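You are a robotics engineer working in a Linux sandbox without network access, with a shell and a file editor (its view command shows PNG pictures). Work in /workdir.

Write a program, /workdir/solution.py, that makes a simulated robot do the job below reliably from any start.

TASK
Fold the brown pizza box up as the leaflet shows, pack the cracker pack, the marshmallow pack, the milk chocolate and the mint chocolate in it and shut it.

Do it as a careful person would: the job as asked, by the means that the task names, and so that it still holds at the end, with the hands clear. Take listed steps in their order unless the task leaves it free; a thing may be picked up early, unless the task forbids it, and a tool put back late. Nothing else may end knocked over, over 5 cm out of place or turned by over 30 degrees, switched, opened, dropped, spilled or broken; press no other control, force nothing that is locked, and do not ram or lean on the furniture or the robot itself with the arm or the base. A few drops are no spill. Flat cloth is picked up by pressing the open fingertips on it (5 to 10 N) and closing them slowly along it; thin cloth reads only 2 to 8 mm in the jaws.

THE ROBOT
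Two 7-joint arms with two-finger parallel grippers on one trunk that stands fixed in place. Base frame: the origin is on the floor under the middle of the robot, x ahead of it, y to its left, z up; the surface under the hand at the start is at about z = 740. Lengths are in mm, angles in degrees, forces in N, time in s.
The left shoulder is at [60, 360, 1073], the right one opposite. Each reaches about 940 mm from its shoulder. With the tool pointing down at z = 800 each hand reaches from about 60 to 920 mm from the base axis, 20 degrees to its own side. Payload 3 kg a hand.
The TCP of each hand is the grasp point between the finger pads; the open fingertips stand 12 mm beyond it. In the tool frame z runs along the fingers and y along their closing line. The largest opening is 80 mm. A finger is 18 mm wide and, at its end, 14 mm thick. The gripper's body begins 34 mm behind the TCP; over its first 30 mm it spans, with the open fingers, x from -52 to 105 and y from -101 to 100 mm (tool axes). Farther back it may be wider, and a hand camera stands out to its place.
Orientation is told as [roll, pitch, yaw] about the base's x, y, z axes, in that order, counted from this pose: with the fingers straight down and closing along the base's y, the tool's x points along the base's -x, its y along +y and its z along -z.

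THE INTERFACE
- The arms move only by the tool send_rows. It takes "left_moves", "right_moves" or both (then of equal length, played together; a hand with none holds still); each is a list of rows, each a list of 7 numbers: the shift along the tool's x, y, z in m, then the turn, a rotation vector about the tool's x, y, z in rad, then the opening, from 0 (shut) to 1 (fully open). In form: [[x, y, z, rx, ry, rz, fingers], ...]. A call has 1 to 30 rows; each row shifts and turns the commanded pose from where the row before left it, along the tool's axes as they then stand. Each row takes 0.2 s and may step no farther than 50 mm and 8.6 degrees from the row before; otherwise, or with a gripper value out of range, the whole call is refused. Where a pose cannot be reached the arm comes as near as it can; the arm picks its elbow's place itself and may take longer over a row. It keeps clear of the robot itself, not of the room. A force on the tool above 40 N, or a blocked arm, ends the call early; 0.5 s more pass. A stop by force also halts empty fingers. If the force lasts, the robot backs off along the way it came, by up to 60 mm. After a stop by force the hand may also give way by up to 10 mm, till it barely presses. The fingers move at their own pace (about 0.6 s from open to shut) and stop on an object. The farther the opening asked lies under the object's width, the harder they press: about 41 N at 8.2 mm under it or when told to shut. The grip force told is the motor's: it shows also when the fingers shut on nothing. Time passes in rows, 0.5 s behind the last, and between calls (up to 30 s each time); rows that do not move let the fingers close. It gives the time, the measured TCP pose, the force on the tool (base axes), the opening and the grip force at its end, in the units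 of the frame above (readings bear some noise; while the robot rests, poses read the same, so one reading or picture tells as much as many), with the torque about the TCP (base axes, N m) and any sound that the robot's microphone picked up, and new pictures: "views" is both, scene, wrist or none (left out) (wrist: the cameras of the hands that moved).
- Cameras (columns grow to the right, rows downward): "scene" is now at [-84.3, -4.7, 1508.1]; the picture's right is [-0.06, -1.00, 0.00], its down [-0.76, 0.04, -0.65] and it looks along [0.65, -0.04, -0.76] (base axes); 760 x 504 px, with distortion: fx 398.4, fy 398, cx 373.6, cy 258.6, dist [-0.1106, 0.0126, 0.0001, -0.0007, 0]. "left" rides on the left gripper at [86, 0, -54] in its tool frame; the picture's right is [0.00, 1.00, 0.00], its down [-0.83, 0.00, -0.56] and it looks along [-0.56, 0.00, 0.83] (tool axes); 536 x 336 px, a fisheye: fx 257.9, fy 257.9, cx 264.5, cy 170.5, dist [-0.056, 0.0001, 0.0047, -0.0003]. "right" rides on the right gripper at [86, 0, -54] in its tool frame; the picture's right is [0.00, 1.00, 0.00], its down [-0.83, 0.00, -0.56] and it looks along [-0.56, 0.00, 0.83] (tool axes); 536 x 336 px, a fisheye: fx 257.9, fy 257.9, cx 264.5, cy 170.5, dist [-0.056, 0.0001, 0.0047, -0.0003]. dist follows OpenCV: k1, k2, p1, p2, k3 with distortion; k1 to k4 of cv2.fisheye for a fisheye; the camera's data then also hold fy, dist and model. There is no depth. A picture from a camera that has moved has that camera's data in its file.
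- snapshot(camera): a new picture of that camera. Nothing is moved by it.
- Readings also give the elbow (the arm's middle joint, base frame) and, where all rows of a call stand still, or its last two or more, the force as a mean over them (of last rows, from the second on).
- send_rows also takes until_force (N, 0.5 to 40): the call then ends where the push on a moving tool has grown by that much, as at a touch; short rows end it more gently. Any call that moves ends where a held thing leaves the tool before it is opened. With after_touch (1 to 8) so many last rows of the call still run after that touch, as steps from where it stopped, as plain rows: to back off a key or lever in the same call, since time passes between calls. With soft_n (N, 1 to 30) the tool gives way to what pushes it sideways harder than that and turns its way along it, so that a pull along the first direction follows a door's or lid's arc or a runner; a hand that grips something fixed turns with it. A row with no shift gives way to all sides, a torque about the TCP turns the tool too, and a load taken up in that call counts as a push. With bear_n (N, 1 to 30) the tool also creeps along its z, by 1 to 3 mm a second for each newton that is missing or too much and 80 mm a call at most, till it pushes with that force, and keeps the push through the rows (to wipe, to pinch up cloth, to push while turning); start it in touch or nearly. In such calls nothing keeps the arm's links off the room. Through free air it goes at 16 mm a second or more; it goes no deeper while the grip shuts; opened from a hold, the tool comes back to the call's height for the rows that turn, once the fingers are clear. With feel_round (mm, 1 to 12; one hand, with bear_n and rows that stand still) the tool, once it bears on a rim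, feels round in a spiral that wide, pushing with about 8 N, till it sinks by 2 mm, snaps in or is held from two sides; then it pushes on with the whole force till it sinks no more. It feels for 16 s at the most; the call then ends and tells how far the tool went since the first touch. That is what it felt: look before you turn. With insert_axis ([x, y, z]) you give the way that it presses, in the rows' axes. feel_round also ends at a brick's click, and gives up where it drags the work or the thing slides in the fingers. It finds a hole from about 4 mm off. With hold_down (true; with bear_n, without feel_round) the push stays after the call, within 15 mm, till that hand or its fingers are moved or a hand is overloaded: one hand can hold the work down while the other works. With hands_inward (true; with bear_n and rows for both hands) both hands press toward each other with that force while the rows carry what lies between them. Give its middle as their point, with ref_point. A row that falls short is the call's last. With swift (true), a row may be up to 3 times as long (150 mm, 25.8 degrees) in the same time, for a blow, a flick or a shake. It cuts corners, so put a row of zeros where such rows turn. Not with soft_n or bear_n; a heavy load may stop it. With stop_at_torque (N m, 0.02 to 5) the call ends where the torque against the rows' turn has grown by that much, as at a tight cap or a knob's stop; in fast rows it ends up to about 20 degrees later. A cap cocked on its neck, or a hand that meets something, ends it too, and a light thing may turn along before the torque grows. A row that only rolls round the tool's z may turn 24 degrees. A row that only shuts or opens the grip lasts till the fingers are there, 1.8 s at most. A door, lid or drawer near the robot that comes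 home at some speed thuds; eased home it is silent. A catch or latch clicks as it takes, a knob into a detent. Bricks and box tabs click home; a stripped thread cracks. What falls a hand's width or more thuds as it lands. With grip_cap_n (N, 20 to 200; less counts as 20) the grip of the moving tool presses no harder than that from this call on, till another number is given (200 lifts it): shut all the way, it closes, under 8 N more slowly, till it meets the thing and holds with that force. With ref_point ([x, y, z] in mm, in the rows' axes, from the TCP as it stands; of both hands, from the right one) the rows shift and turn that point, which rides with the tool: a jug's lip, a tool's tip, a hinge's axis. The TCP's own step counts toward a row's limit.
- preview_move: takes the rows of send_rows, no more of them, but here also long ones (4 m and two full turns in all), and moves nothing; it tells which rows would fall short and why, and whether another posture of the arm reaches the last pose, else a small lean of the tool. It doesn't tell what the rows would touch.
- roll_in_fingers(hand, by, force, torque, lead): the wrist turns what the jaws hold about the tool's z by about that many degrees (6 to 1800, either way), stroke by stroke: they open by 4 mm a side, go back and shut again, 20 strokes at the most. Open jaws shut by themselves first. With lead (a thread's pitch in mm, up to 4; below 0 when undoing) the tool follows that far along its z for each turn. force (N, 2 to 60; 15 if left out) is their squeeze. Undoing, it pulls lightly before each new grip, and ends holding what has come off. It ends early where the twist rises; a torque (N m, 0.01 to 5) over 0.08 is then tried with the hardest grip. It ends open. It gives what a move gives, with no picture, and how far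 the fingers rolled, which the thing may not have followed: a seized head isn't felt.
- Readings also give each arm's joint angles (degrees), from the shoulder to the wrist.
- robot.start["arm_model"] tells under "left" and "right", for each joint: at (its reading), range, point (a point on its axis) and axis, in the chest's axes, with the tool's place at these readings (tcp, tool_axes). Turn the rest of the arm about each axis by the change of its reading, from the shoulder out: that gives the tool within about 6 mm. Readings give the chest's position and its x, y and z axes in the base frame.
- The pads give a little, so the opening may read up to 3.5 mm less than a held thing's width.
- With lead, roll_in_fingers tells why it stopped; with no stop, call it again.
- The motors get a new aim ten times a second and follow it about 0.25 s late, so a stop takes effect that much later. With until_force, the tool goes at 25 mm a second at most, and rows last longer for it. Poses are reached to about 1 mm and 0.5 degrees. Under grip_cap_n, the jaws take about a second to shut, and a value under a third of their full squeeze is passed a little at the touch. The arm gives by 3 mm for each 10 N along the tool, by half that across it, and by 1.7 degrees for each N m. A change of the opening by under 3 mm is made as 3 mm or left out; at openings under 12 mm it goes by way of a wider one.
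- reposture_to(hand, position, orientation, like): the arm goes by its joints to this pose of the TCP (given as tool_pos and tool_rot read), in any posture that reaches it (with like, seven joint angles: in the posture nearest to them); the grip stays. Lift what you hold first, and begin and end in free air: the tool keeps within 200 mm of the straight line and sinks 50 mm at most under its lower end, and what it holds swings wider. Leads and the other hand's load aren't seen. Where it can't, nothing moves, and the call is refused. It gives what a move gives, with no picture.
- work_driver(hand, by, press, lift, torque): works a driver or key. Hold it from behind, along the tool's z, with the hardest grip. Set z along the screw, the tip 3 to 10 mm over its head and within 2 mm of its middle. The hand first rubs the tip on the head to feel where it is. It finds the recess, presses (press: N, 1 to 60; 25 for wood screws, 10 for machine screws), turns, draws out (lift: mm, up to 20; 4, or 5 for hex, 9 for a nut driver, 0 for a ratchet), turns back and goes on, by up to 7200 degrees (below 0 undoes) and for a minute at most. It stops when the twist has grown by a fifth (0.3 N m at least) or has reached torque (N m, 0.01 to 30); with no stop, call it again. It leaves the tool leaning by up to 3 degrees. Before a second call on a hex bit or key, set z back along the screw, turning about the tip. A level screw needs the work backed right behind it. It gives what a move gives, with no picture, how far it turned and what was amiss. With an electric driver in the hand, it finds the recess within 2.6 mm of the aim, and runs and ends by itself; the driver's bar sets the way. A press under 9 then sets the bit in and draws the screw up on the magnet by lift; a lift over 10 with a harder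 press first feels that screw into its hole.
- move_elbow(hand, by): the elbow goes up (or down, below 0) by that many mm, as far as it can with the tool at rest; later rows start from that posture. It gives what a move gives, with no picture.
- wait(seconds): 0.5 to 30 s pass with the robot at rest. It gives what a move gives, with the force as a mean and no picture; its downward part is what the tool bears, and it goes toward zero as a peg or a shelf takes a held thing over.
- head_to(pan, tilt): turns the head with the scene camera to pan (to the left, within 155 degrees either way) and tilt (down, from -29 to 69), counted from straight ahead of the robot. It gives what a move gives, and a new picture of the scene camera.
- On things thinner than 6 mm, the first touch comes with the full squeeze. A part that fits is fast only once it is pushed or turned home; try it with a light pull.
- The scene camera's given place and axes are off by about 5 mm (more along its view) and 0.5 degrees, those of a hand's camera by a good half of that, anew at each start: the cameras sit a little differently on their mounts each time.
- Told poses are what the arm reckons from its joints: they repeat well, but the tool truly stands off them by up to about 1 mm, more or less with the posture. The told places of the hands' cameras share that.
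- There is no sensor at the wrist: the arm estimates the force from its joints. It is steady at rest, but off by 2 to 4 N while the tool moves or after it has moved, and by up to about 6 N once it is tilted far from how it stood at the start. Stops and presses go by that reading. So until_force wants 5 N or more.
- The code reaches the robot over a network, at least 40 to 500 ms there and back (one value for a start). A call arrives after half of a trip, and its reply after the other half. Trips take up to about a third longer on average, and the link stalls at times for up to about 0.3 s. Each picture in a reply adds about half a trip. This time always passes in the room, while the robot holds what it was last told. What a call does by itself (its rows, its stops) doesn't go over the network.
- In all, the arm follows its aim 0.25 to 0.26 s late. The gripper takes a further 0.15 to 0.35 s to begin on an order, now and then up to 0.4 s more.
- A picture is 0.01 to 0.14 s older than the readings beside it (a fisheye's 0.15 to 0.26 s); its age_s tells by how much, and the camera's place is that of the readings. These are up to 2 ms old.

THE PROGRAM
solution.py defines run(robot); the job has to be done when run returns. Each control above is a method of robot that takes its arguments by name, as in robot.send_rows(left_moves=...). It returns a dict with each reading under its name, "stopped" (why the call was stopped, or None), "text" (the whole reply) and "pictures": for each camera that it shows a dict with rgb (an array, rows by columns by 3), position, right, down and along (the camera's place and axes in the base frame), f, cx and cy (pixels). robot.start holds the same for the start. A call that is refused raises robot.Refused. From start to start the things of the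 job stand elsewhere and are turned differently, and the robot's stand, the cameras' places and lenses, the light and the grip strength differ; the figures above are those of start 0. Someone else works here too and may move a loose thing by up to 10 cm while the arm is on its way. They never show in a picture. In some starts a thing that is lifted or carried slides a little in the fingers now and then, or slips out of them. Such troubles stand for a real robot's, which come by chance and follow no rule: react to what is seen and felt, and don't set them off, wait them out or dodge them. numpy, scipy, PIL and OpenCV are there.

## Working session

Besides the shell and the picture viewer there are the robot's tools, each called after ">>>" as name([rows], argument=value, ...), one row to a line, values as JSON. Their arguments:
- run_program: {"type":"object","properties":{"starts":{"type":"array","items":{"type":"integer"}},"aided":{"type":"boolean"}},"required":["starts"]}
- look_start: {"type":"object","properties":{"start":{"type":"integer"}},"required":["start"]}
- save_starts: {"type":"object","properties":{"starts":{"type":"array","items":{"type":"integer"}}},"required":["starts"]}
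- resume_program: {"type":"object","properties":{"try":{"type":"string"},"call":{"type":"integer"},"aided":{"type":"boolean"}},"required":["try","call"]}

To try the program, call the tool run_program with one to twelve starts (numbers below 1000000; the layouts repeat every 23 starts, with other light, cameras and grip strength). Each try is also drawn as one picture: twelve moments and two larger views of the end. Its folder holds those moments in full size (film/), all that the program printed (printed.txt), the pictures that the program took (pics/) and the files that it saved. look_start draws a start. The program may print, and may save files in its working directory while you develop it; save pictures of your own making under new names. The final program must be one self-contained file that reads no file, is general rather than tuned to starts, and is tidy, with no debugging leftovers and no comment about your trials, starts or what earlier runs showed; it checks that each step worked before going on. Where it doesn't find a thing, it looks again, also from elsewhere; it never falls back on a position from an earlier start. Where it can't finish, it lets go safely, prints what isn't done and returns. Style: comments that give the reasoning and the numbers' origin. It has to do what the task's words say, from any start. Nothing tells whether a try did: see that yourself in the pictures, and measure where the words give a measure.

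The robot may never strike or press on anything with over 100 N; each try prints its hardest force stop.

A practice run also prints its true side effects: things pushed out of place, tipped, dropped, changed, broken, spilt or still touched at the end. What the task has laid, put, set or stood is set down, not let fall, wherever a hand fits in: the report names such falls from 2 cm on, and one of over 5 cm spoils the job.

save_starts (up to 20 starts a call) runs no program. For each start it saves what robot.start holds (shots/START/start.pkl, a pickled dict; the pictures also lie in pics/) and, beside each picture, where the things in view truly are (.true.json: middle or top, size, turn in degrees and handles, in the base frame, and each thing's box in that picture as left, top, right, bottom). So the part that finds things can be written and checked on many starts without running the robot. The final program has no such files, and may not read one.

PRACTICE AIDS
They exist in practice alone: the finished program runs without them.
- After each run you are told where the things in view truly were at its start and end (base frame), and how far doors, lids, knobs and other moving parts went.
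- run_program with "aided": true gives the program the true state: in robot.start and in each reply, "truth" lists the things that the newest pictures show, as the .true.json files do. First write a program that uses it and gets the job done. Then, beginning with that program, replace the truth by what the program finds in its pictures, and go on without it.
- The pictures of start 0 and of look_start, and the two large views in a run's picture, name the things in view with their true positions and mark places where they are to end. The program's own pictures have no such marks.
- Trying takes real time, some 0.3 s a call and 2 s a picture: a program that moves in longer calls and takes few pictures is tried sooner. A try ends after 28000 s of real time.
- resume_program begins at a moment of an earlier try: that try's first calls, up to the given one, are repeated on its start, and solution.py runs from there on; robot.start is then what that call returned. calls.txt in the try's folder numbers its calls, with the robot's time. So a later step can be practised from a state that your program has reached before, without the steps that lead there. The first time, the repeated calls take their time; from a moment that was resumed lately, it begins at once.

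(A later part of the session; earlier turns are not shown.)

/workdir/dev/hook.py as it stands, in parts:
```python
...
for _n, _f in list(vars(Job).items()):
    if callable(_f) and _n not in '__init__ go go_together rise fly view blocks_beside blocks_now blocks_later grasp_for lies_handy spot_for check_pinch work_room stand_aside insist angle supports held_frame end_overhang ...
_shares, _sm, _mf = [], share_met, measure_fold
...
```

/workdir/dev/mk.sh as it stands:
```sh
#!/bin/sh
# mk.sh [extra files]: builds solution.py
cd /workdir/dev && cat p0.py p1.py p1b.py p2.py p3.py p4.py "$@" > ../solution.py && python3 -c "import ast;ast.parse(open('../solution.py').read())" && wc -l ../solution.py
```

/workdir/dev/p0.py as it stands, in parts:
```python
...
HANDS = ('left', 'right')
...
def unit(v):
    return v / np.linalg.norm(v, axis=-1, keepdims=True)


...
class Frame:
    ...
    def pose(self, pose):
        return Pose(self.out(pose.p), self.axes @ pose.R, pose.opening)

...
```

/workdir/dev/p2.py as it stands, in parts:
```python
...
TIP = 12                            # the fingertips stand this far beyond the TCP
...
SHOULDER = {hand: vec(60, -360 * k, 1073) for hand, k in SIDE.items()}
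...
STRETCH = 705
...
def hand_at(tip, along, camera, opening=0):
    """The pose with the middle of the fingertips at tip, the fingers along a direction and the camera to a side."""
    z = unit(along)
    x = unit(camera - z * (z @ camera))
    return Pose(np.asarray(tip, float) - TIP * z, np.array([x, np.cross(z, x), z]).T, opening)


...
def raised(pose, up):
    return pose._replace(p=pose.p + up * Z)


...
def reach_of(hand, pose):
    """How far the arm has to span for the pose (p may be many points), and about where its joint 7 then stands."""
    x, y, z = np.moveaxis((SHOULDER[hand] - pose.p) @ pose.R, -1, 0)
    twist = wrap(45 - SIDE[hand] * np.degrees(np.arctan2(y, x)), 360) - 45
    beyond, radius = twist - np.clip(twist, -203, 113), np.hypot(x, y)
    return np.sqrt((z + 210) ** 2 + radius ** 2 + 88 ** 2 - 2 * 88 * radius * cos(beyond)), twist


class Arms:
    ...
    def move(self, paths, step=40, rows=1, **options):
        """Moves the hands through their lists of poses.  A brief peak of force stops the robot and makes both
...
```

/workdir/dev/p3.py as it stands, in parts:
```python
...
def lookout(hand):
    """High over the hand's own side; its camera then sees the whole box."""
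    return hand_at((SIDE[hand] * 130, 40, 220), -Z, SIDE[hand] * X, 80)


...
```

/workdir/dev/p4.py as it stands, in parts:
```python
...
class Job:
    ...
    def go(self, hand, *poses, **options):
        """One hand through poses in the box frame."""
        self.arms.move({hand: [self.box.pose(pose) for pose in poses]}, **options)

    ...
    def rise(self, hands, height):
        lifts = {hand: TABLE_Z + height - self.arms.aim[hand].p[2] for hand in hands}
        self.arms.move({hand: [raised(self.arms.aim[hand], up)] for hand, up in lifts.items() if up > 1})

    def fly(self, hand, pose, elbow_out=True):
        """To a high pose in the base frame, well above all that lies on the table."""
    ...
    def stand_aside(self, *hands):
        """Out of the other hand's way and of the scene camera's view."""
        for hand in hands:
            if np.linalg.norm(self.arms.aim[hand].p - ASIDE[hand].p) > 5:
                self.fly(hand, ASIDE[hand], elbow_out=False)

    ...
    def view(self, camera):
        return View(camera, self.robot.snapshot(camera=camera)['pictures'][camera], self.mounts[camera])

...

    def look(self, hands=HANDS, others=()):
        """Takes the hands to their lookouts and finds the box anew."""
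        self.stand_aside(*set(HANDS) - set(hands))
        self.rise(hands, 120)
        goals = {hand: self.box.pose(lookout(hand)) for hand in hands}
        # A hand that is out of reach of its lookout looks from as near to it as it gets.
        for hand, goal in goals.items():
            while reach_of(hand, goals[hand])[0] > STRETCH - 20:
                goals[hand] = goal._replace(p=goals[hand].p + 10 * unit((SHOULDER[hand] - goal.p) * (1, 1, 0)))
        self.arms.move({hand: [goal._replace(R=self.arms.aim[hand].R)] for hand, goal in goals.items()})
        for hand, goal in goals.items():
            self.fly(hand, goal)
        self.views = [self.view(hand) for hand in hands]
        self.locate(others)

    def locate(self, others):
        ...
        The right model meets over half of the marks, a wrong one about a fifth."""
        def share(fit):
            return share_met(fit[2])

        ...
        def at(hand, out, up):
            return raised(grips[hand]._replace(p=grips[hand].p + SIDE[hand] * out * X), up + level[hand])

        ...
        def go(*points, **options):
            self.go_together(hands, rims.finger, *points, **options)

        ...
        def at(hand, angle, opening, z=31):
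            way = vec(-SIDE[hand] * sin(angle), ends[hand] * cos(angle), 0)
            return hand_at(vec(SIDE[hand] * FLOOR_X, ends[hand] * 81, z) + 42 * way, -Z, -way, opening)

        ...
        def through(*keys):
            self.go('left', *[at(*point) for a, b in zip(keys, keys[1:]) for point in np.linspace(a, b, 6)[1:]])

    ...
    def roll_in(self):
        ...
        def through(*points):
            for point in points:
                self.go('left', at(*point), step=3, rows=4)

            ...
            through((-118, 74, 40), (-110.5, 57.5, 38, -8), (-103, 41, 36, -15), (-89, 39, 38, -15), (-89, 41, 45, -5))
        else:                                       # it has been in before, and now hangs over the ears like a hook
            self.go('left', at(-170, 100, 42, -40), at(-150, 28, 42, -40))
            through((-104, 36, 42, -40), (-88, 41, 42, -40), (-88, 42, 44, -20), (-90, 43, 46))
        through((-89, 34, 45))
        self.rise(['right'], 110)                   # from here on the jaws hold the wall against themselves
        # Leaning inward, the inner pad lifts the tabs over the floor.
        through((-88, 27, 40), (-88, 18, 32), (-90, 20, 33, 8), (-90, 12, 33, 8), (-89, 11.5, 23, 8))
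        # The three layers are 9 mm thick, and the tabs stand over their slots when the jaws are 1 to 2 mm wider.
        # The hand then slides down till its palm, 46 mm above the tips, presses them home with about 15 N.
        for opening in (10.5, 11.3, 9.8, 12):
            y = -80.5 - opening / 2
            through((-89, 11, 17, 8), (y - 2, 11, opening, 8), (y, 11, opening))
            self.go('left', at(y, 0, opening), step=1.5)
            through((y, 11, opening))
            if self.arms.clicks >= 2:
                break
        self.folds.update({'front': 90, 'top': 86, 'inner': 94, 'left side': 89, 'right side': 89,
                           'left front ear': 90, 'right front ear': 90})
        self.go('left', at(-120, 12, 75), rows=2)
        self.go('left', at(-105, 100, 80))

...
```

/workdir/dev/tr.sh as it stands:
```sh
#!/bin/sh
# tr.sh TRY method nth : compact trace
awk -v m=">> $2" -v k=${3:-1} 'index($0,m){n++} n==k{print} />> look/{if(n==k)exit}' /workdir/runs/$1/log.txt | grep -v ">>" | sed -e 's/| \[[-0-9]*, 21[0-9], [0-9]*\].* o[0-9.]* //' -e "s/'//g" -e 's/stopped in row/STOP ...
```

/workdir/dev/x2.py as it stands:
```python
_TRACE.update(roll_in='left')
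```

>>> run_program(starts=[20,1,2,3], aided=true)

```text
start 20: the program ran to its end; ended at 360 s after 211 calls; force stops 0; side effects: none; picture: runs/054_start20/film.png
truly, at the start (base frame, mm): brown pizza box middle [515.0, -88.0, 741.0], turned -141.0 degrees; cracker pack middle [881.0, 86.0, 751.0], turned 104.0 degrees; brown pizza box inside top [516.0, -89.0, 743.0], turned -141.0 degrees; marshmallow pack middle [684.0, 112.0, 752.0], turned -2.0 degrees; milk chocolate middle [775.0, -106.0, 748.0], turned 131.0 degrees; mint chocolate middle [630.0, 191.0, 748.0], turned -158.0 degrees; brown pizza box lid middle [647.0, -253.0, 741.0], turned to 0.0 degrees (shut 90.0, open 0.0); brown pizza box right lid wing middle [576.0, -313.0, 741.0], turned to 0.0 degrees (shut 90.0, open 0.0); brown pizza box left front ear middle [526.0, 62.0, 741.0], turned to -0.0 degrees (shut 90.0, open 0.0); brown pizza box back wall middle [582.0, -172.0, 741.0], turned to -0.0 degrees (shut 90.0, open 0.0); brown pizza box right back ear middle [501.0, -236.0, 741.0], turned to 0.0 degrees (shut 90.0, open 0.0); brown pizza box left lid wing middle [721.0, -197.0, 741.0], turned to 0.0 degrees (shut 90.0, open 0.0); brown pizza box lid flap middle [708.0, -330.0, 741.0], turned to 0.0 degrees (shut 90.0, open 0.0); brown pizza box left back ear middle [662.0, -108.0, 741.0], turned to 0.0 degrees (shut 90.0, open 0.0); brown pizza box right side middle [434.0, -152.0, 741.0], turned to 0.0 degrees (shut 90.0, open 0.0); brown pizza box inner wall middle [413.0, 39.0, 741.0], turned to 0.0 degrees (shut 90.0, open 0.0)
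truly, at the end (base frame, mm): brown pizza box middle [440.0, -23.0, 741.0], turned -90.0 degrees; cracker pack middle [824.0, 280.0, 751.0], turned 113.0 degrees; brown pizza box inside top [442.0, -23.0, 743.0], turned -90.0 degrees; marshmallow pack middle [743.0, 167.0, 752.0], turned -2.0 degrees; milk chocolate middle [565.0, 141.0, 748.0], turned 160.0 degrees; mint chocolate middle [630.0, 191.0, 748.0], turned -158.0 degrees; brown pizza box left side middle [440.0, 57.0, 766.0], turned to 88.9 degrees (shut 90.0, open 0.0); brown pizza box right side middle [440.0, -102.0, 766.0], turned to 88.9 degrees (shut 90.0, open 0.0); brown pizza box left back ear middle [522.0, 30.0, 766.0], turned to 86.9 degrees (shut 90.0, open 0.0); brown pizza box right back ear middle [524.0, -75.0, 766.0], turned to 83.7 degrees (shut 90.0, open 0.0); brown pizza box wall top middle [359.0, -23.0, 790.0], turned to 80.4 degrees (shut 90.0, open 0.0); brown pizza box inner wall middle [363.0, -23.0, 767.0], turned to 98.6 degrees (shut 90.0, open 0.0); brown pizza box back wall middle [549.0, -23.0, 741.0], turned to -0.0 degrees (shut 90.0, open 0.0); brown pizza box front wall middle [356.0, -23.0, 766.0], turned to 89.5 degrees (shut 90.0, open 0.0); brown pizza box left lid wing middle [655.0, 70.0, 742.0], turned to 0.3 degrees (shut 90.0, open 0.0); brown pizza box right lid wing middle [655.0, -116.0, 742.0], turned to 0.1 degrees (shut 90.0, open 0.0)
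truly, parts that move: brown pizza box lid turns from 90 (shut) to 0 (open) degrees: 0 at the start, 0 to 1.3 on the way, -0 at the end; brown pizza box right lid wing turns from 90 (shut) to 0 (open) degrees: 0 at the start, 0 to 0.1 on the way, 0.1 at the end; brown pizza box left front ear turns from 90 (shut) to 0 (open) degrees: -0 at the start, -6.7 to 147.8 on the way, 89.6 at the end; brown pizza box back wall turns from 90 (shut) to 0 (open) degrees: -0 at the start, -1.1 to 3 on the way, -0 at the end; brown pizza box right back ear turns from 90 (shut) to 0 (open) degrees: 0 at the start, -7.7 to 148.1 on the way, 83.7 at the end; brown pizza box left lid wing turns from 90 (shut) to 0 (open) degrees: 0 at the start, 0 to 0.4 on the way, 0.3 at the end; brown pizza box lid flap turns from 90 (shut) to 0 (open) degrees: 0 at the start, 0 to 0.1 on the way, 0.1 at the end; brown pizza box left back ear turns from 90 (shut) to 0 (open) degrees: 0 at the start, -6.8 to 148.3 on the way, 86.9 at the end
survey 13 t20; set_out 81 t134; fold_sides 112 t209; fold_ears 146 t274; 195 ['roll_in'] stopped in row 4 (left hand): the held thing left the tool;  heard: click, click
fold_front 211 t360;

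start 1: the program ran to its end; ended at 137 s after 67 calls; force stops 0; side effects: none; picture: runs/054_start1/film.png
truly, at the start (base frame, mm): brown pizza box middle [545.0, -161.0, 741.0], turned -136.0 degrees; cracker pack middle [886.0, -49.0, 751.0], turned 129.0 degrees; brown pizza box inside top [546.0, -162.0, 743.0], turned -136.0 degrees; marshmallow pack middle [721.0, -16.0, 752.0], turned -139.0 degrees; milk chocolate middle [793.0, -81.0, 748.0], turned -165.0 degrees; mint chocolate middle [739.0, 145.0, 748.0], turned 33.0 degrees; brown pizza box right back ear middle [546.0, -310.0, 741.0], turned to 0.0 degrees (shut 90.0, open 0.0); brown pizza box right lid wing middle [628.0, -379.0, 741.0], turned to 0.0 degrees (shut 90.0, open 0.0); brown pizza box back wall middle [620.0, -239.0, 741.0], turned to -0.0 degrees (shut 90.0, open 0.0); brown pizza box lid middle [692.0, -312.0, 741.0], turned to 0.0 degrees (shut 90.0, open 0.0); brown pizza box right side middle [471.0, -233.0, 741.0], turned to 0.0 degrees (shut 90.0, open 0.0); brown pizza box lid flap middle [761.0, -383.0, 741.0], turned to 0.0 degrees (shut 90.0, open 0.0); brown pizza box left back ear middle [693.0, -166.0, 741.0], turned to 0.0 degrees (shut 90.0, open 0.0); brown pizza box left lid wing middle [761.0, -249.0, 741.0], turned to 0.0 degrees (shut 90.0, open 0.0); brown pizza box left side middle [618.0, -89.0, 741.0], turned to 0.0 degrees (shut 90.0, open 0.0); brown pizza box right front ear middle [394.0, -154.0, 741.0], turned to -0.0 degrees (shut 90.0, open 0.0)
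truly, at the end (base frame, mm): brown pizza box middle [545.0, -161.0, 741.0], turned -136.0 degrees; cracker pack middle [811.0, 251.0, 751.0], turned -139.0 degrees; brown pizza box inside top [546.0, -162.0, 743.0], turned -136.0 degrees; marshmallow pack middle [651.0, 92.0, 752.0], turned -138.0 degrees; milk chocolate middle [763.0, 77.0, 748.0], turned -165.0 degrees; mint chocolate middle [739.0, 145.0, 748.0], turned 33.0 degrees; brown pizza box left side middle [618.0, -89.0, 741.0], turned to 0.0 degrees (shut 90.0, open 0.0); brown pizza box left back ear middle [693.0, -166.0, 741.0], turned to 0.0 degrees (shut 90.0, open 0.0); brown pizza box right side middle [471.0, -233.0, 741.0], turned to 0.0 degrees (shut 90.0, open 0.0); brown pizza box right back ear middle [546.0, -310.0, 741.0], turned to 0.0 degrees (shut 90.0, open 0.0); brown pizza box left front ear middle [541.0, -10.0, 741.0], turned to -0.0 degrees (shut 90.0, open 0.0); brown pizza box back wall middle [620.0, -239.0, 741.0], turned to -0.0 degrees (shut 90.0, open 0.0); brown pizza box right front ear middle [394.0, -154.0, 741.0], turned to -0.0 degrees (shut 90.0, open 0.0); brown pizza box right lid wing middle [628.0, -379.0, 741.0], turned to 0.0 degrees (shut 90.0, open 0.0); brown pizza box left lid wing middle [761.0, -249.0, 741.0], turned to 0.0 degrees (shut 90.0, open 0.0); brown pizza box front wall middle [469.0, -84.0, 741.0], turned to -0.0 degrees (shut 90.0, open 0.0)
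truly, parts that move: brown pizza box right back ear turns from 90 (shut) to 0 (open) degrees: 0 at the start, 0 to 0 on the way, 0 at the end; brown pizza box right lid wing turns from 90 (shut) to 0 (open) degrees: 0 at the start, 0 to 0 on the way, 0 at the end; brown pizza box back wall turns from 90 (shut) to 0 (open) degrees: -0 at the start, -0 to -0 on the way, -0 at the end; brown pizza box lid turns from 90 (shut) to 0 (open) degrees: 0 at the start, 0 to 0 on the way, 0 at the end; brown pizza box right side turns from 90 (shut) to 0 (open) degrees: 0 at the start, 0 to 0 on the way, 0 at the end; brown pizza box lid flap turns from 90 (shut) to 0 (open) degrees: 0 at the start, 0 to 0 on the way, 0 at the end; brown pizza box left back ear turns from 90 (shut) to 0 (open) degrees: 0 at the start, 0 to 0 on the way, 0 at the end; brown pizza box left lid wing turns from 90 (shut) to 0 (open) degrees: 0 at the start, 0 to 0 on the way, 0 at the end
survey 13 t23; 62 ['look']  (row 8: the arm would meet the other arm; short by 10.0 mm and 0.0 degrees)
63 ['look']  (row 1: the arm would meet the other arm; short by 25.0 mm and 0.0 degrees)
Letting go, since a pose is out of reach.
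66 ['look']  (row 1: the arm would meet the other arm; short by 25.0 mm and 0.0 degrees)
67 ['look']  (row 1: the arm would meet the other arm; short by 25.0 mm and 0.0 degrees)
set_out 67 t137; TROUBLE a pose is out of reach

start 2: the program ran to its end; ended at 395 s after 227 calls; force stops 0; side effects: none; picture: runs/054_start2/film.png
truly, at the start (base frame, mm): brown pizza box middle [535.0, -146.0, 741.0], turned -136.0 degrees; cracker pack middle [783.0, -79.0, 751.0], turned -4.0 degrees; brown pizza box inside top [536.0, -147.0, 743.0], turned -136.0 degrees; marshmallow pack middle [698.0, 6.0, 752.0], turned 29.0 degrees; milk chocolate middle [615.0, 118.0, 748.0], turned -40.0 degrees; mint chocolate middle [672.0, 251.0, 748.0], turned -32.0 degrees; brown pizza box right back ear middle [536.0, -295.0, 741.0], turned to 0.0 degrees (shut 90.0, open 0.0); brown pizza box back wall middle [610.0, -223.0, 741.0], turned to -0.0 degrees (shut 90.0, open 0.0); brown pizza box right side middle [461.0, -218.0, 741.0], turned to 0.0 degrees (shut 90.0, open 0.0); brown pizza box right lid wing middle [617.0, -364.0, 741.0], turned to 0.0 degrees (shut 90.0, open 0.0); brown pizza box lid middle [682.0, -297.0, 741.0], turned to 0.0 degrees (shut 90.0, open 0.0); brown pizza box left back ear middle [684.0, -151.0, 741.0], turned to 0.0 degrees (shut 90.0, open 0.0); brown pizza box right front ear middle [384.0, -138.0, 741.0], turned to -0.0 degrees (shut 90.0, open 0.0); brown pizza box left side middle [609.0, -74.0, 741.0], turned to 0.0 degrees (shut 90.0, open 0.0); brown pizza box left lid wing middle [751.0, -235.0, 741.0], turned to 0.0 degrees (shut 90.0, open 0.0); brown pizza box front wall middle [459.0, -68.0, 741.0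], turned to -0.0 degrees (shut 90.0, open 0.0)
truly, at the end (base frame, mm): brown pizza box middle [440.0, -28.0, 741.0], turned -89.0 degrees; cracker pack middle [799.0, 271.0, 751.0], turned -4.0 degrees; brown pizza box inside top [441.0, -28.0, 743.0], turned -89.0 degrees; marshmallow pack middle [749.0, 167.0, 752.0], turned 29.0 degrees; milk chocolate middle [607.0, 160.0, 748.0], turned -39.0 degrees; mint chocolate middle [672.0, 251.0, 748.0], turned -32.0 degrees; brown pizza box right side middle [441.0, -108.0, 766.0], turned to 88.9 degrees (shut 90.0, open 0.0); brown pizza box left side middle [439.0, 51.0, 766.0], turned to 88.9 degrees (shut 90.0, open 0.0); brown pizza box right back ear middle [524.0, -80.0, 766.0], turned to 83.5 degrees (shut 90.0, open 0.0); brown pizza box left back ear middle [521.0, 25.0, 766.0], turned to 86.9 degrees (shut 90.0, open 0.0); brown pizza box wall top middle [359.0, -29.0, 790.0], turned to 83.9 degrees (shut 90.0, open 0.0); brown pizza box inner wall middle [363.0, -29.0, 767.0], turned to 95.2 degrees (shut 90.0, open 0.0); brown pizza box back wall middle [548.0, -27.0, 742.0], turned to 0.2 degrees (shut 90.0, open 0.0); brown pizza box front wall middle [355.0, -30.0, 766.0], turned to 89.4 degrees (shut 90.0, open 0.0); brown pizza box right lid wing middle [655.0, -119.0, 742.0], turned to 0.0 degrees (shut 90.0, open 0.0); brown pizza box left lid wing middle [653.0, 67.0, 742.0], turned to 0.7 degrees (shut 90.0, open 0.0)
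truly, parts that move: brown pizza box right back ear turns from 90 (shut) to 0 (open) degrees: 0 at the start, -9.2 to 148 on the way, 83.5 at the end; brown pizza box back wall turns from 90 (shut) to 0 (open) degrees: -0 at the start, -1.1 to 2.8 on the way, 0.2 at the end; brown pizza box right side turns from 90 (shut) to 0 (open) degrees: 0 at the start, 0 to 140.5 on the way, 88.9 at the end; brown pizza box right lid wing turns from 90 (shut) to 0 (open) degrees: 0 at the start, 0 to 0.1 on the way, 0 at the end; brown pizza box lid turns from 90 (shut) to 0 (open) degrees: 0 at the start, -0.2 to 1.1 on the way, -0.2 at the end; brown pizza box left back ear turns from 90 (shut) to 0 (open) degrees: 0 at the start, -6.9 to 148.2 on the way, 86.9 at the end; brown pizza box right front ear turns from 90 (shut) to 0 (open) degrees: -0 at the start, -8.9 to 148 on the way, 89.6 at the end; brown pizza box left side turns from 90 (shut) to 0 (open) degrees: 0 at the start, 0 to 139.4 on the way, 88.9 at the end
survey 13 t20; set_out 96 t160; fold_sides 128 t237; fold_ears 162 t303; 211 ['roll_in'] stopped in row 4 (left hand): the held thing left the tool; 
fold_front 227 t394;

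start 3: the program ran to its end; ended at 343 s after 198 calls; force stops 0; side effects: none; picture: runs/054_start3/film.png
truly, at the start (base frame, mm): brown pizza box middle [552.0, -157.0, 741.0], turned -140.0 degrees; cracker pack middle [835.0, -68.0, 751.0], turned 160.0 degrees; brown pizza box inside top [553.0, -158.0, 743.0], turned -140.0 degrees; marshmallow pack middle [775.0, 40.0, 752.0], turned -31.0 degrees; milk chocolate middle [759.0, 160.0, 748.0], turned 83.0 degrees; mint chocolate middle [669.0, 110.0, 748.0], turned -146.0 degrees; brown pizza box back wall middle [621.0, -240.0, 741.0], turned to -0.0 degrees (shut 90.0, open 0.0); brown pizza box right back ear middle [542.0, -306.0, 741.0], turned to 0.0 degrees (shut 90.0, open 0.0); brown pizza box lid middle [687.0, -320.0, 741.0], turned to 0.0 degrees (shut 90.0, open 0.0); brown pizza box left back ear middle [700.0, -174.0, 741.0], turned to 0.0 degrees (shut 90.0, open 0.0); brown pizza box right side middle [473.0, -223.0, 741.0], turned to 0.0 degrees (shut 90.0, open 0.0); brown pizza box right lid wing middle [617.0, -381.0, 741.0], turned to 0.0 degrees (shut 90.0, open 0.0); brown pizza box left side middle [632.0, -91.0, 741.0], turned to 0.0 degrees (shut 90.0, open 0.0); brown pizza box left lid wing middle [761.0, -263.0, 741.0], turned to 0.0 degrees (shut 90.0, open 0.0); brown pizza box front wall middle [483.0, -73.0, 741.0], turned to -0.0 degrees (shut 90.0, open 0.0); brown pizza box lid flap middle [749.0, -396.0, 741.0], turned to 0.0 degrees (shut 90.0, open 0.0)
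truly, at the end (base frame, mm): brown pizza box middle [476.0, -75.0, 741.0], turned -89.0 degrees; cracker pack middle [693.0, 206.0, 751.0], turned -140.0 degrees; brown pizza box inside top [478.0, -75.0, 743.0], turned -89.0 degrees; marshmallow pack middle [811.0, 239.0, 752.0], turned -31.0 degrees; milk chocolate middle [759.0, 160.0, 748.0], turned 83.0 degrees; mint chocolate middle [669.0, 110.0, 748.0], turned -146.0 degrees; brown pizza box left side middle [474.0, 5.0, 766.0], turned to 88.7 degrees (shut 90.0, open 0.0); brown pizza box right side middle [477.0, -155.0, 766.0], turned to 88.7 degrees (shut 90.0, open 0.0); brown pizza box left back ear middle [557.0, -21.0, 766.0], turned to 86.8 degrees (shut 90.0, open 0.0); brown pizza box right back ear middle [561.0, -126.0, 766.0], turned to 83.4 degrees (shut 90.0, open 0.0); brown pizza box wall top middle [395.0, -76.0, 790.0], turned to 81.0 degrees (shut 90.0, open 0.0); brown pizza box inner wall middle [399.0, -76.0, 767.0], turned to 98.0 degrees (shut 90.0, open 0.0); brown pizza box back wall middle [584.0, -73.0, 742.0], turned to 0.1 degrees (shut 90.0, open 0.0); brown pizza box front wall middle [392.0, -77.0, 766.0], turned to 89.5 degrees (shut 90.0, open 0.0); brown pizza box left lid wing middle [689.0, 22.0, 742.0], turned to 0.2 degrees (shut 90.0, open 0.0); brown pizza box right lid wing middle [692.0, -164.0, 742.0], turned to 0.1 degrees (shut 90.0, open 0.0)
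truly, parts that move: brown pizza box back wall turns from 90 (shut) to 0 (open) degrees: -0 at the start, -1.2 to 2.5 on the way, 0.1 at the end; brown pizza box right back ear turns from 90 (shut) to 0 (open) degrees: 0 at the start, -8.1 to 147.9 on the way, 83.4 at the end; brown pizza box lid turns from 90 (shut) to 0 (open) degrees: 0 at the start, -0.2 to 0.7 on the way, -0.2 at the end; brown pizza box left back ear turns from 90 (shut) to 0 (open) degrees: 0 at the start, -6.8 to 148.2 on the way, 86.8 at the end; brown pizza box right side turns from 90 (shut) to 0 (open) degrees: 0 at the start, 0 to 140 on the way, 88.7 at the end; brown pizza box right lid wing turns from 90 (shut) to 0 (open) degrees: 0 at the start, 0 to 0.1 on the way, 0.1 at the end; brown pizza box left side turns from 90 (shut) to 0 (open) degrees: 0 at the start, 0 to 139.4 on the way, 88.7 at the end; brown pizza box left lid wing turns from 90 (shut) to 0 (open) degrees: 0 at the start, 0 to 0.2 on the way, 0.2 at the end
survey 13 t20; set_out 65 t113; fold_sides 97 t188; fold_ears 131 t253; 178 ['roll_in'] stopped in row 3 (left hand): the held thing left the tool; 
182 ['roll_in'] stopped in row 4 (left hand): the held thing left the tool; 
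fold_front 198 t343;
```

```bash
cd /workdir && for s in 20 2 3; do echo "== $s"; dev/tr.sh 054_start$s roll_in 1 | sed -n '14,27p'; done; tail -12 runs/054_start1/log.txt | cut -c1-260
```

```text
== 20
188 t342 L4 | [1,-77,23] F[0,1,4] o24.5   {rs:89,ls:89,wt:84,lfe:90,iw:78,fw:90,rfe:90} ([-2,-3,1],0)
190 t344 L4 | [2,-79,24] F[0,2,5] o19.1   {rs:88,ls:88,wt:73,lfe:90,iw:96,fw:90,rfe:90} ([-2,-2,1],0)
192 t346 L4 | [1,-82,23] F[0,-1,-1] o11.6   {rs:89,ls:89,wt:79,lfe:90,iw:101,fw:90,rfe:90} ([-2,-1,2],0)
194 t347 L4 | [1,-82,24] F[0,0,0] o9.1 STOP 4 (left held thing left the tool; the commande  {rs:89,ls:89,wt:80,lfe:90,iw:100,fw:90,rfe:90} ([-2,-1,2],0)
196 t349 L4R4 | [0,-81,23] F[0,1,-1] o9.2   {rs:89,ls:89,wt:80,lfe:90,iw:100,fw:90,rfe:90} ([-4,1,2],0)
198 t351 L8 | [0,-80,22] F[-9,-4,31] o9.2   {rs:89,ls:89,wt:80,lfe:90,iw:100,fw:90,rfe:90} ([-3,1,2],0)
200 t353 L4 | [0,-80,22] F[0,0,0] o9.2   {rs:89,ls:89,wt:81,lfe:90,iw:100,fw:90,rfe:90} ([-3,1,2],0)
202 t354 L2 | [0,-83,24] F[-1,1,-2] o75.5   {rs:89,ls:89,wt:80,lfe:90,iw:99,fw:90,rfe:90} ([-3,0,1],0)
204 t355 L3 | [0,-65,112] F[-1,0,0] o80.0   {rs:89,ls:89,wt:80,lfe:90,iw:99,fw:90,rfe:90} ([-3,0,1],0)
== 2
204 t373 L4 | [1,-75,22] F[-1,0,2] o26.2   {rs:89,rfe:90,ls:89,fw:89,lfe:90,wt:90,iw:71} ([1,-1,2],0)
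206 t375 L4 | [1,-77,22] F[0,1,2] o20.5   {rs:89,rfe:90,ls:89,fw:90,lfe:90,wt:75,iw:92} ([0,-1,1],0)
208 t377 L4 | [1,-79,22] F[0,0,3] o13.1   {rs:88,rfe:90,ls:88,fw:90,lfe:90,wt:69,iw:108} ([0,0,1],0)
210 t378 L4 | [1,-79,22] F[0,-1,-1] o9.2 STOP 4 (left held thing left the tool; the comman  {rs:89,rfe:90,ls:88,fw:90,lfe:90,wt:74,iw:106} ([0,2,2],0)
212 t380 L4R4 | [0,-80,24] F[1,0,-1] o10.6   {rs:89,rfe:90,ls:89,fw:90,lfe:90,wt:77,iw:102} ([1,0,2],0)
214 t382 L8 | [1,-80,18] F[-3,-2,17] o11.0  heard:click,click  {rs:89,rfe:90,ls:89,fw:90,lfe:90,wt:83,iw:96} ([1,0,2],0)
216 t384 L4 | [0,-80,23] F[0,0,-2] o10.3   {rs:89,rfe:90,ls:89,fw:90,lfe:90,wt:84,iw:95} ([1,0,4],1)
218 t386 L2 | [0,-83,24] F[1,0,0] o75.4   {rs:89,rfe:90,ls:89,fw:89,lfe:90,wt:84,iw:95} ([0,-1,1],0)
220 t387 L3 | [0,-65,112] F[0,0,-2] o80.0   {rs:89,rfe:90,ls:89,fw:89,lfe:90,wt:84,iw:95} ([0,-1,1],0)
== 3
173 t322 L4 | [1,-75,24] F[0,2,5] o24.8   {rs:89,ls:89,fw:90,rfe:90,wt:87,iw:74,lfe:90} ([-2,-2,1],0)
175 t324 L4 | [1,-78,24] F[0,2,5] o18.6   {rs:89,ls:88,fw:90,rfe:90,wt:73,iw:96,lfe:91} ([-2,-1,1],0)
177 t326 L4 | [1,-79,25] F[0,2,2] o10.2 STOP 3 (left held thing left the tool; the command  {rs:88,ls:88,fw:90,rfe:90,wt:70,iw:110,lfe:90} ([-2,1,2],0)
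179 t328 L5R5 | [0,-81,21] F[0,1,0] o11.5   {rs:89,ls:89,fw:90,rfe:90,wt:77,iw:103,lfe:90} ([-3,0,2],1)
181 t330 L4 | [0,-81,22] F[1,-1,1] o10.5 STOP 4 (left held thing left the tool; the comman  {rs:89,ls:89,fw:90,rfe:90,wt:78,iw:102,lfe:90} ([-2,0,2],1)
183 t331 L4R4 | [0,-80,23] F[-1,-1,-1] o10.5   {rs:89,ls:89,fw:90,rfe:90,wt:80,iw:99,lfe:90} ([-2,0,3],1)
185 t333 L8 | [1,-80,18] F[-3,-4,16] o10.8  heard:click,click  {rs:89,ls:89,fw:90,rfe:90,wt:81,iw:98,lfe:90} ([-2,0,1],0)
187 t335 L4 | [0,-80,23] F[0,0,0] o10.5   {rs:89,ls:89,fw:90,rfe:90,wt:81,iw:98,lfe:90} ([-2,0,4],1)
189 t336 L2 | [0,-82,24] F[0,0,0] o74.7   {rs:89,ls:89,fw:90,rfe:90,wt:81,iw:98,lfe:90} ([-2,0,1],0)
191 t338 L3 | [0,-65,111] F[0,0,0] o79.7   {rs:89,ls:89,fw:90,rfe:90,wt:81,iw:98,lfe:90} ([-2,0,1],0)
61 t126 L1 | [-430, -108, 118] F[1, -1, -2] o79.9 | [222, 118, 301] F[-2, 1, -1] o79.9 
62 t131 L9R9 | [-171, 19, 216] F[1, -2, 0] o79.9 | [139, 49, 238] F[-2, 1, 0] o79.9  arm can: row 8 (row 8: the arm would meet the other arm; short by 10.0 mm and 0.0 degrees)
63 t132 L2R2 | [-172, 19, 216] F[0, -1, -1] o79.9 | [139, 49, 238] F[-2, 1, 0] o79.9  arm can: row 1 (row 1: the arm would meet the other arm; short by 25.0 mm and 0.0 degrees)
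   !! look Trouble('a pose is out of reach')
    >> let_go
64 t134 L3R3 | [-172, 19, 216] F[0, -1, -1] o79.9 | [139, 49, 238] F[-2, 1, 0] o79.9 
65 t135 L1R1 | [-172, 19, 216] F[0, -1, -1] o79.9 | [139, 49, 238] F[-2, 1, 0] o79.9 
    >> look
66 t136 L2R2 | [-172, 19, 216] F[0, -1, -1] o79.9 | [139, 49, 238] F[-2, 1, 0] o79.9  arm can: row 1 (row 1: the arm would meet the other arm; short by 25.0 mm and 0.0 degrees)
67 t137 L2R2 | [-172, 19, 216] F[0, -1, -1] o79.9 | [139, 49, 238] F[-2, 1, 0] o79.9  arm can: row 1 (row 1: the arm would meet the other arm; short by 25.0 mm and 0.0 degrees)
   !! look Trouble('a pose is out of reach')
   !! set_out Trouble('a pose is out of reach')
```

```bash
cd /workdir && python3 - <<'EOF'
s=open('dev/p4.py').read()
old=s[s.index("        # The three layers are 9 mm thick, and the tabs"):s.index("        self.folds.update({'front': 90, 'top': 86")]
new='''        # The three layers are 9 mm thick, and the tabs stand over their slots when the jaws are 1 to 2 mm wider.
        # The hand then slides down till its palm, 46 mm above the tips, presses them in with about 15 N.
        for opening in (10.5, 11.3, 10.2, 12, 10.8):
            y = -80.5 - opening / 2
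            through((-89, 11, 17, 8), (y - 2, 11, opening, 8), (y, 11, opening))
            if self.arms.clicks < 2 and self.arms.opening('left') > 9.7:        # tighter pads would stick
                self.go('left', at(y, 0, opening), step=1.5)
                through((y, 11, opening))
            if self.arms.clicks >= 2:
                self.go('left', at(-91, 11, 21), at(-91, -3, 21), step=1.5)     # right home, with 25 N
                break
'''
s=s.replace(old,new)
old=s[s.index("    def look(self, hands=HANDS, others=()):"):s.index("        def share(fit):")]
new='''    def views_from_above(self, hands, up=0):
        """Takes the hands to their lookouts.  One that is out of reach of it looks from as near to it as it gets."""
        self.rise(hands, 120)
        goals = {hand: self.box.pose(raised(lookout(hand), up)) for hand in hands}
        for hand, goal in goals.items():
            while reach_of(hand, goals[hand])[0] > STRETCH - 20:
                goals[hand] = goal._replace(p=goals[hand].p + 10 * unit((SHOULDER[hand] - goal.p) * (1, 1, 0)))
        self.arms.move({hand: [hand_at(goal.p - TIP * Z, -Z, self.arms.aim[hand].R[:, 0], 80)] for hand, goal in goals.items()})
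        for hand, goal in goals.items():
            self.fly(hand, goal)
        return [self.view(hand) for hand in hands]

    def look(self, hands=HANDS, others=()):
        """Finds the box anew with the hands' cameras; failing that, from higher up and with the scene camera too."""
        self.stand_aside(*set(HANDS) - set(hands))
        try:
            self.views = self.views_from_above(hands)
            self.locate(others)
        except Trouble:
            self.stand_aside(*HANDS)
            self.views = [self.view('scene')] + self.views_from_above(hands, 70)
            self.locate(others)

    def locate(self, others):
        """Fits the box to the views, with its creases as reckoned or, where that fits better, as in one of the others.
        The right model meets over half of the marks, a wrong one about a fifth."""
'''
s=s.replace(old,new)
open('dev/p4.py','w').write(s)
EOF
sed -n 1,60p dev/dryjob.py | cut -c1-220
```

```text
"""dry run of the real program's motions, perception replaced by truth"""
import sys; sys.path.insert(0,'/workdir/dev')
import dry
exec(open('/workdir/dev/vt.py').read())
for f in ('p2','p3','p4'): exec(open(f'/workdir/dev/{f}.py').read())
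import pickle; T=pickle.load(open('/workdir/dev/tables.pkl','rb'))
VERB='-v' in sys.argv; NOMOVE='-n' in sys.argv
def sim(n):
    R=dry.Dry(n); R.head_to=lambda **k: None; out=[]
    class J(Job):
        def view(s,c): return None
        def locate(s,o): pass
        def measure(s,n,unclear=None): return s.angle(n)
        def see_packs(s,h):
            for k,f in s.packs.items():
                if k not in s.packed: s.packs[k]=Frame(*f.origin[:2],top_at(f.origin,s.supports()),f.yaw)
            return list(s.packs)
        def press_tabs(s): s.arms.clicks=0; Job.press_tabs(s); s.arms.clicks=2
        def find_packs(s,*a): pass
        def check_pinch(s,*a): pass
        def feel_table(s,p): return dict.fromkeys(p,0.3)
        def survey(s):
            s.stand_aside(*HANDS); s.box=tframe(n); s.table=Frame(*T[n]); s.places=plan_places(s.table); t=truth(n)
            s.packs={k:Frame(*t[k]['centre'][:2],740,t[k]['yaw']) for k in PACKS}
        def pick(s,name):
            g=s.grasp_for(name)[1]
            if g: s.arms.opening=lambda h: g.width+0.5
            g=Job.pick(s,name); s.g=g; return g
        def move_pack(s,name,k,into=False):
            a=s.packs[name]; c=s.grasp_for(name)[0]; Job.move_pack(s,name,k,into); b=s.packs[name]
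            if b.origin[2]<741: out.append(f"{name[:3]}/{s.g.hand[0]}{c:.0f}>({b.origin[0]:.0f},{b.origin[1]:.0f})")
    j=J(R)
    def force(h):
        p=j.box.into(j.arms.aim[h].p+12*j.arms.aim[h].R[:,2]); 
        if p[1]>290: return j.box.axes@Y*1.8*max(0,341-p[1])
        return j.box.axes@X*SIDE[h]*3*max(0,(135.5 if p[1]<100 else 123.5)-abs(p[0]))
    j.arms.force=force
    def wrapm(name):
        f=getattr(j,name)
        def w(*a,**k):
            rep('>'+name); r=f(*a,**k); rep(name); return r
        setattr(j,name,w)
    def rep(tag):
        if VERB and R.gap[0]<999: R.report(tag); return
        if R.gap[0]<22 or R.err>1.5 or R.marg[0]<3: out.append(f"[{tag} g{R.gap[0]:.0f} e{R.err:.0f} {R.marg[0]:.0f}{R.marg[1]}]")
        R.reset()
    for m in 'look move_pack carry raise_rims turn_ears hold_down lift_front crease_top roll_in press_tabs clamp drag raise_back lower_lid tuck_flap'.split(): wrapm(m)
    if NOMOVE: R.A['left'].ik=R.A['right'].ik=lambda p,R_,q,*a,**k:(q,0); R.check=lambda:None; R.reset(); R.marg=(999,'')
    try:
        for st in (j.survey,j.set_out)+(() if NOMOVE else (j.fold_sides,j.fold_ears,j.fold_front,j.fold_wings,j.fold_flap,j.pack,j.shut)): st()
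    except Trouble as e: out.append('TROUBLE '+str(e))
    print(n,f't{R.t:.0f}',*out,flush=True); return j
if __name__=='__main__':
    for n in [int(a) for a in sys.argv[1:] if a[0]!='-'] or range(23): sim(n)
```

```bash
cd /workdir && sed -i 's/        def press_tabs(s): .*/        def roll_in(s): s.arms.clicks=2; Job.roll_in(s)/; s/ roll_in press_tabs clamp/ roll_in clamp/' dev/dryjob.py && sed -i "s/insist angle supports/insist angle views_from_above supports/" dev/hook.py && dev/mk.sh hook.py x2.py && (timeout 500 python3 dev/dryjob.py 1 14 2>&1 | cut -c1-600)
```

```text
1802 ../solution.py
Traceback (most recent call last):
  File "/workdir/dev/dryjob.py", line 54, in <module>
    for n in [int(a) for a in sys.argv[1:] if a[0]!='-'] or range(23): sim(n)
                                                                       ~~~^^^
  File "/workdir/dev/dryjob.py", line 50, in sim
    for st in (j.survey,j.set_out)+(() if NOMOVE else (j.fold_sides,j.fold_ears,j.fold_front,j.fold_wings,j.fold_flap,j.pack,j.shut)): st()
                                                                                                                                       ~~^^
  File "/workdir/dev/dryjob.py", line 23, in survey
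    s.stand_aside(*HANDS); s.box=tframe(n); s.table=Frame(*T[n]); s.places=plan_places(s.table); t=truth(n)
    ~~~~~~~~~~~~~^^^^^^^^
  File "<string>", line 69, in stand_aside
  File "<string>", line 58, in fly
  File "<string>", line 94, in reposture
  File "<string>", line 77, in take_measured
  File "/workdir/dev/dryjob.py", line 34, in force
    p=j.box.into(j.arms.aim[h].p+12*j.arms.aim[h].R[:,2]);
      ^^^^^^^^^^
AttributeError: 'NoneType' object has no attribute 'into'
```

```bash
cd /workdir && sed -i 's/^    def force(h):$/    def force(h):\n        if not j.box or j.arms.aim[h].p[2]>770: return 0*X/' dev/dryjob.py && (timeout 500 python3 dev/dryjob.py 1 14 2>&1 | cut -c1-700)
```

```text
1 t724 mar/l0>(652,94) mil/r2>(764,78) cra/l17>(812,246) [turn_ears g15 e0 38l4] [turn_ears g15 e0 18r4] [lower_lid g73 e2 0l6] [tuck_flap g89 e204 0l6] [look g115 e901 0l6]
14 t716 mar/l0>(700,150) mil/l1>(820,278) cra/l19>(796,126) [move_pack g336 e0 0l7] [look g52 e0 0l7] [turn_ears g15 e0 33l4] [turn_ears g15 e0 18r4] [lower_lid g73 e0 1l6] [tuck_flap g61 e264 0l6] [look g104 e295 0l6]
```

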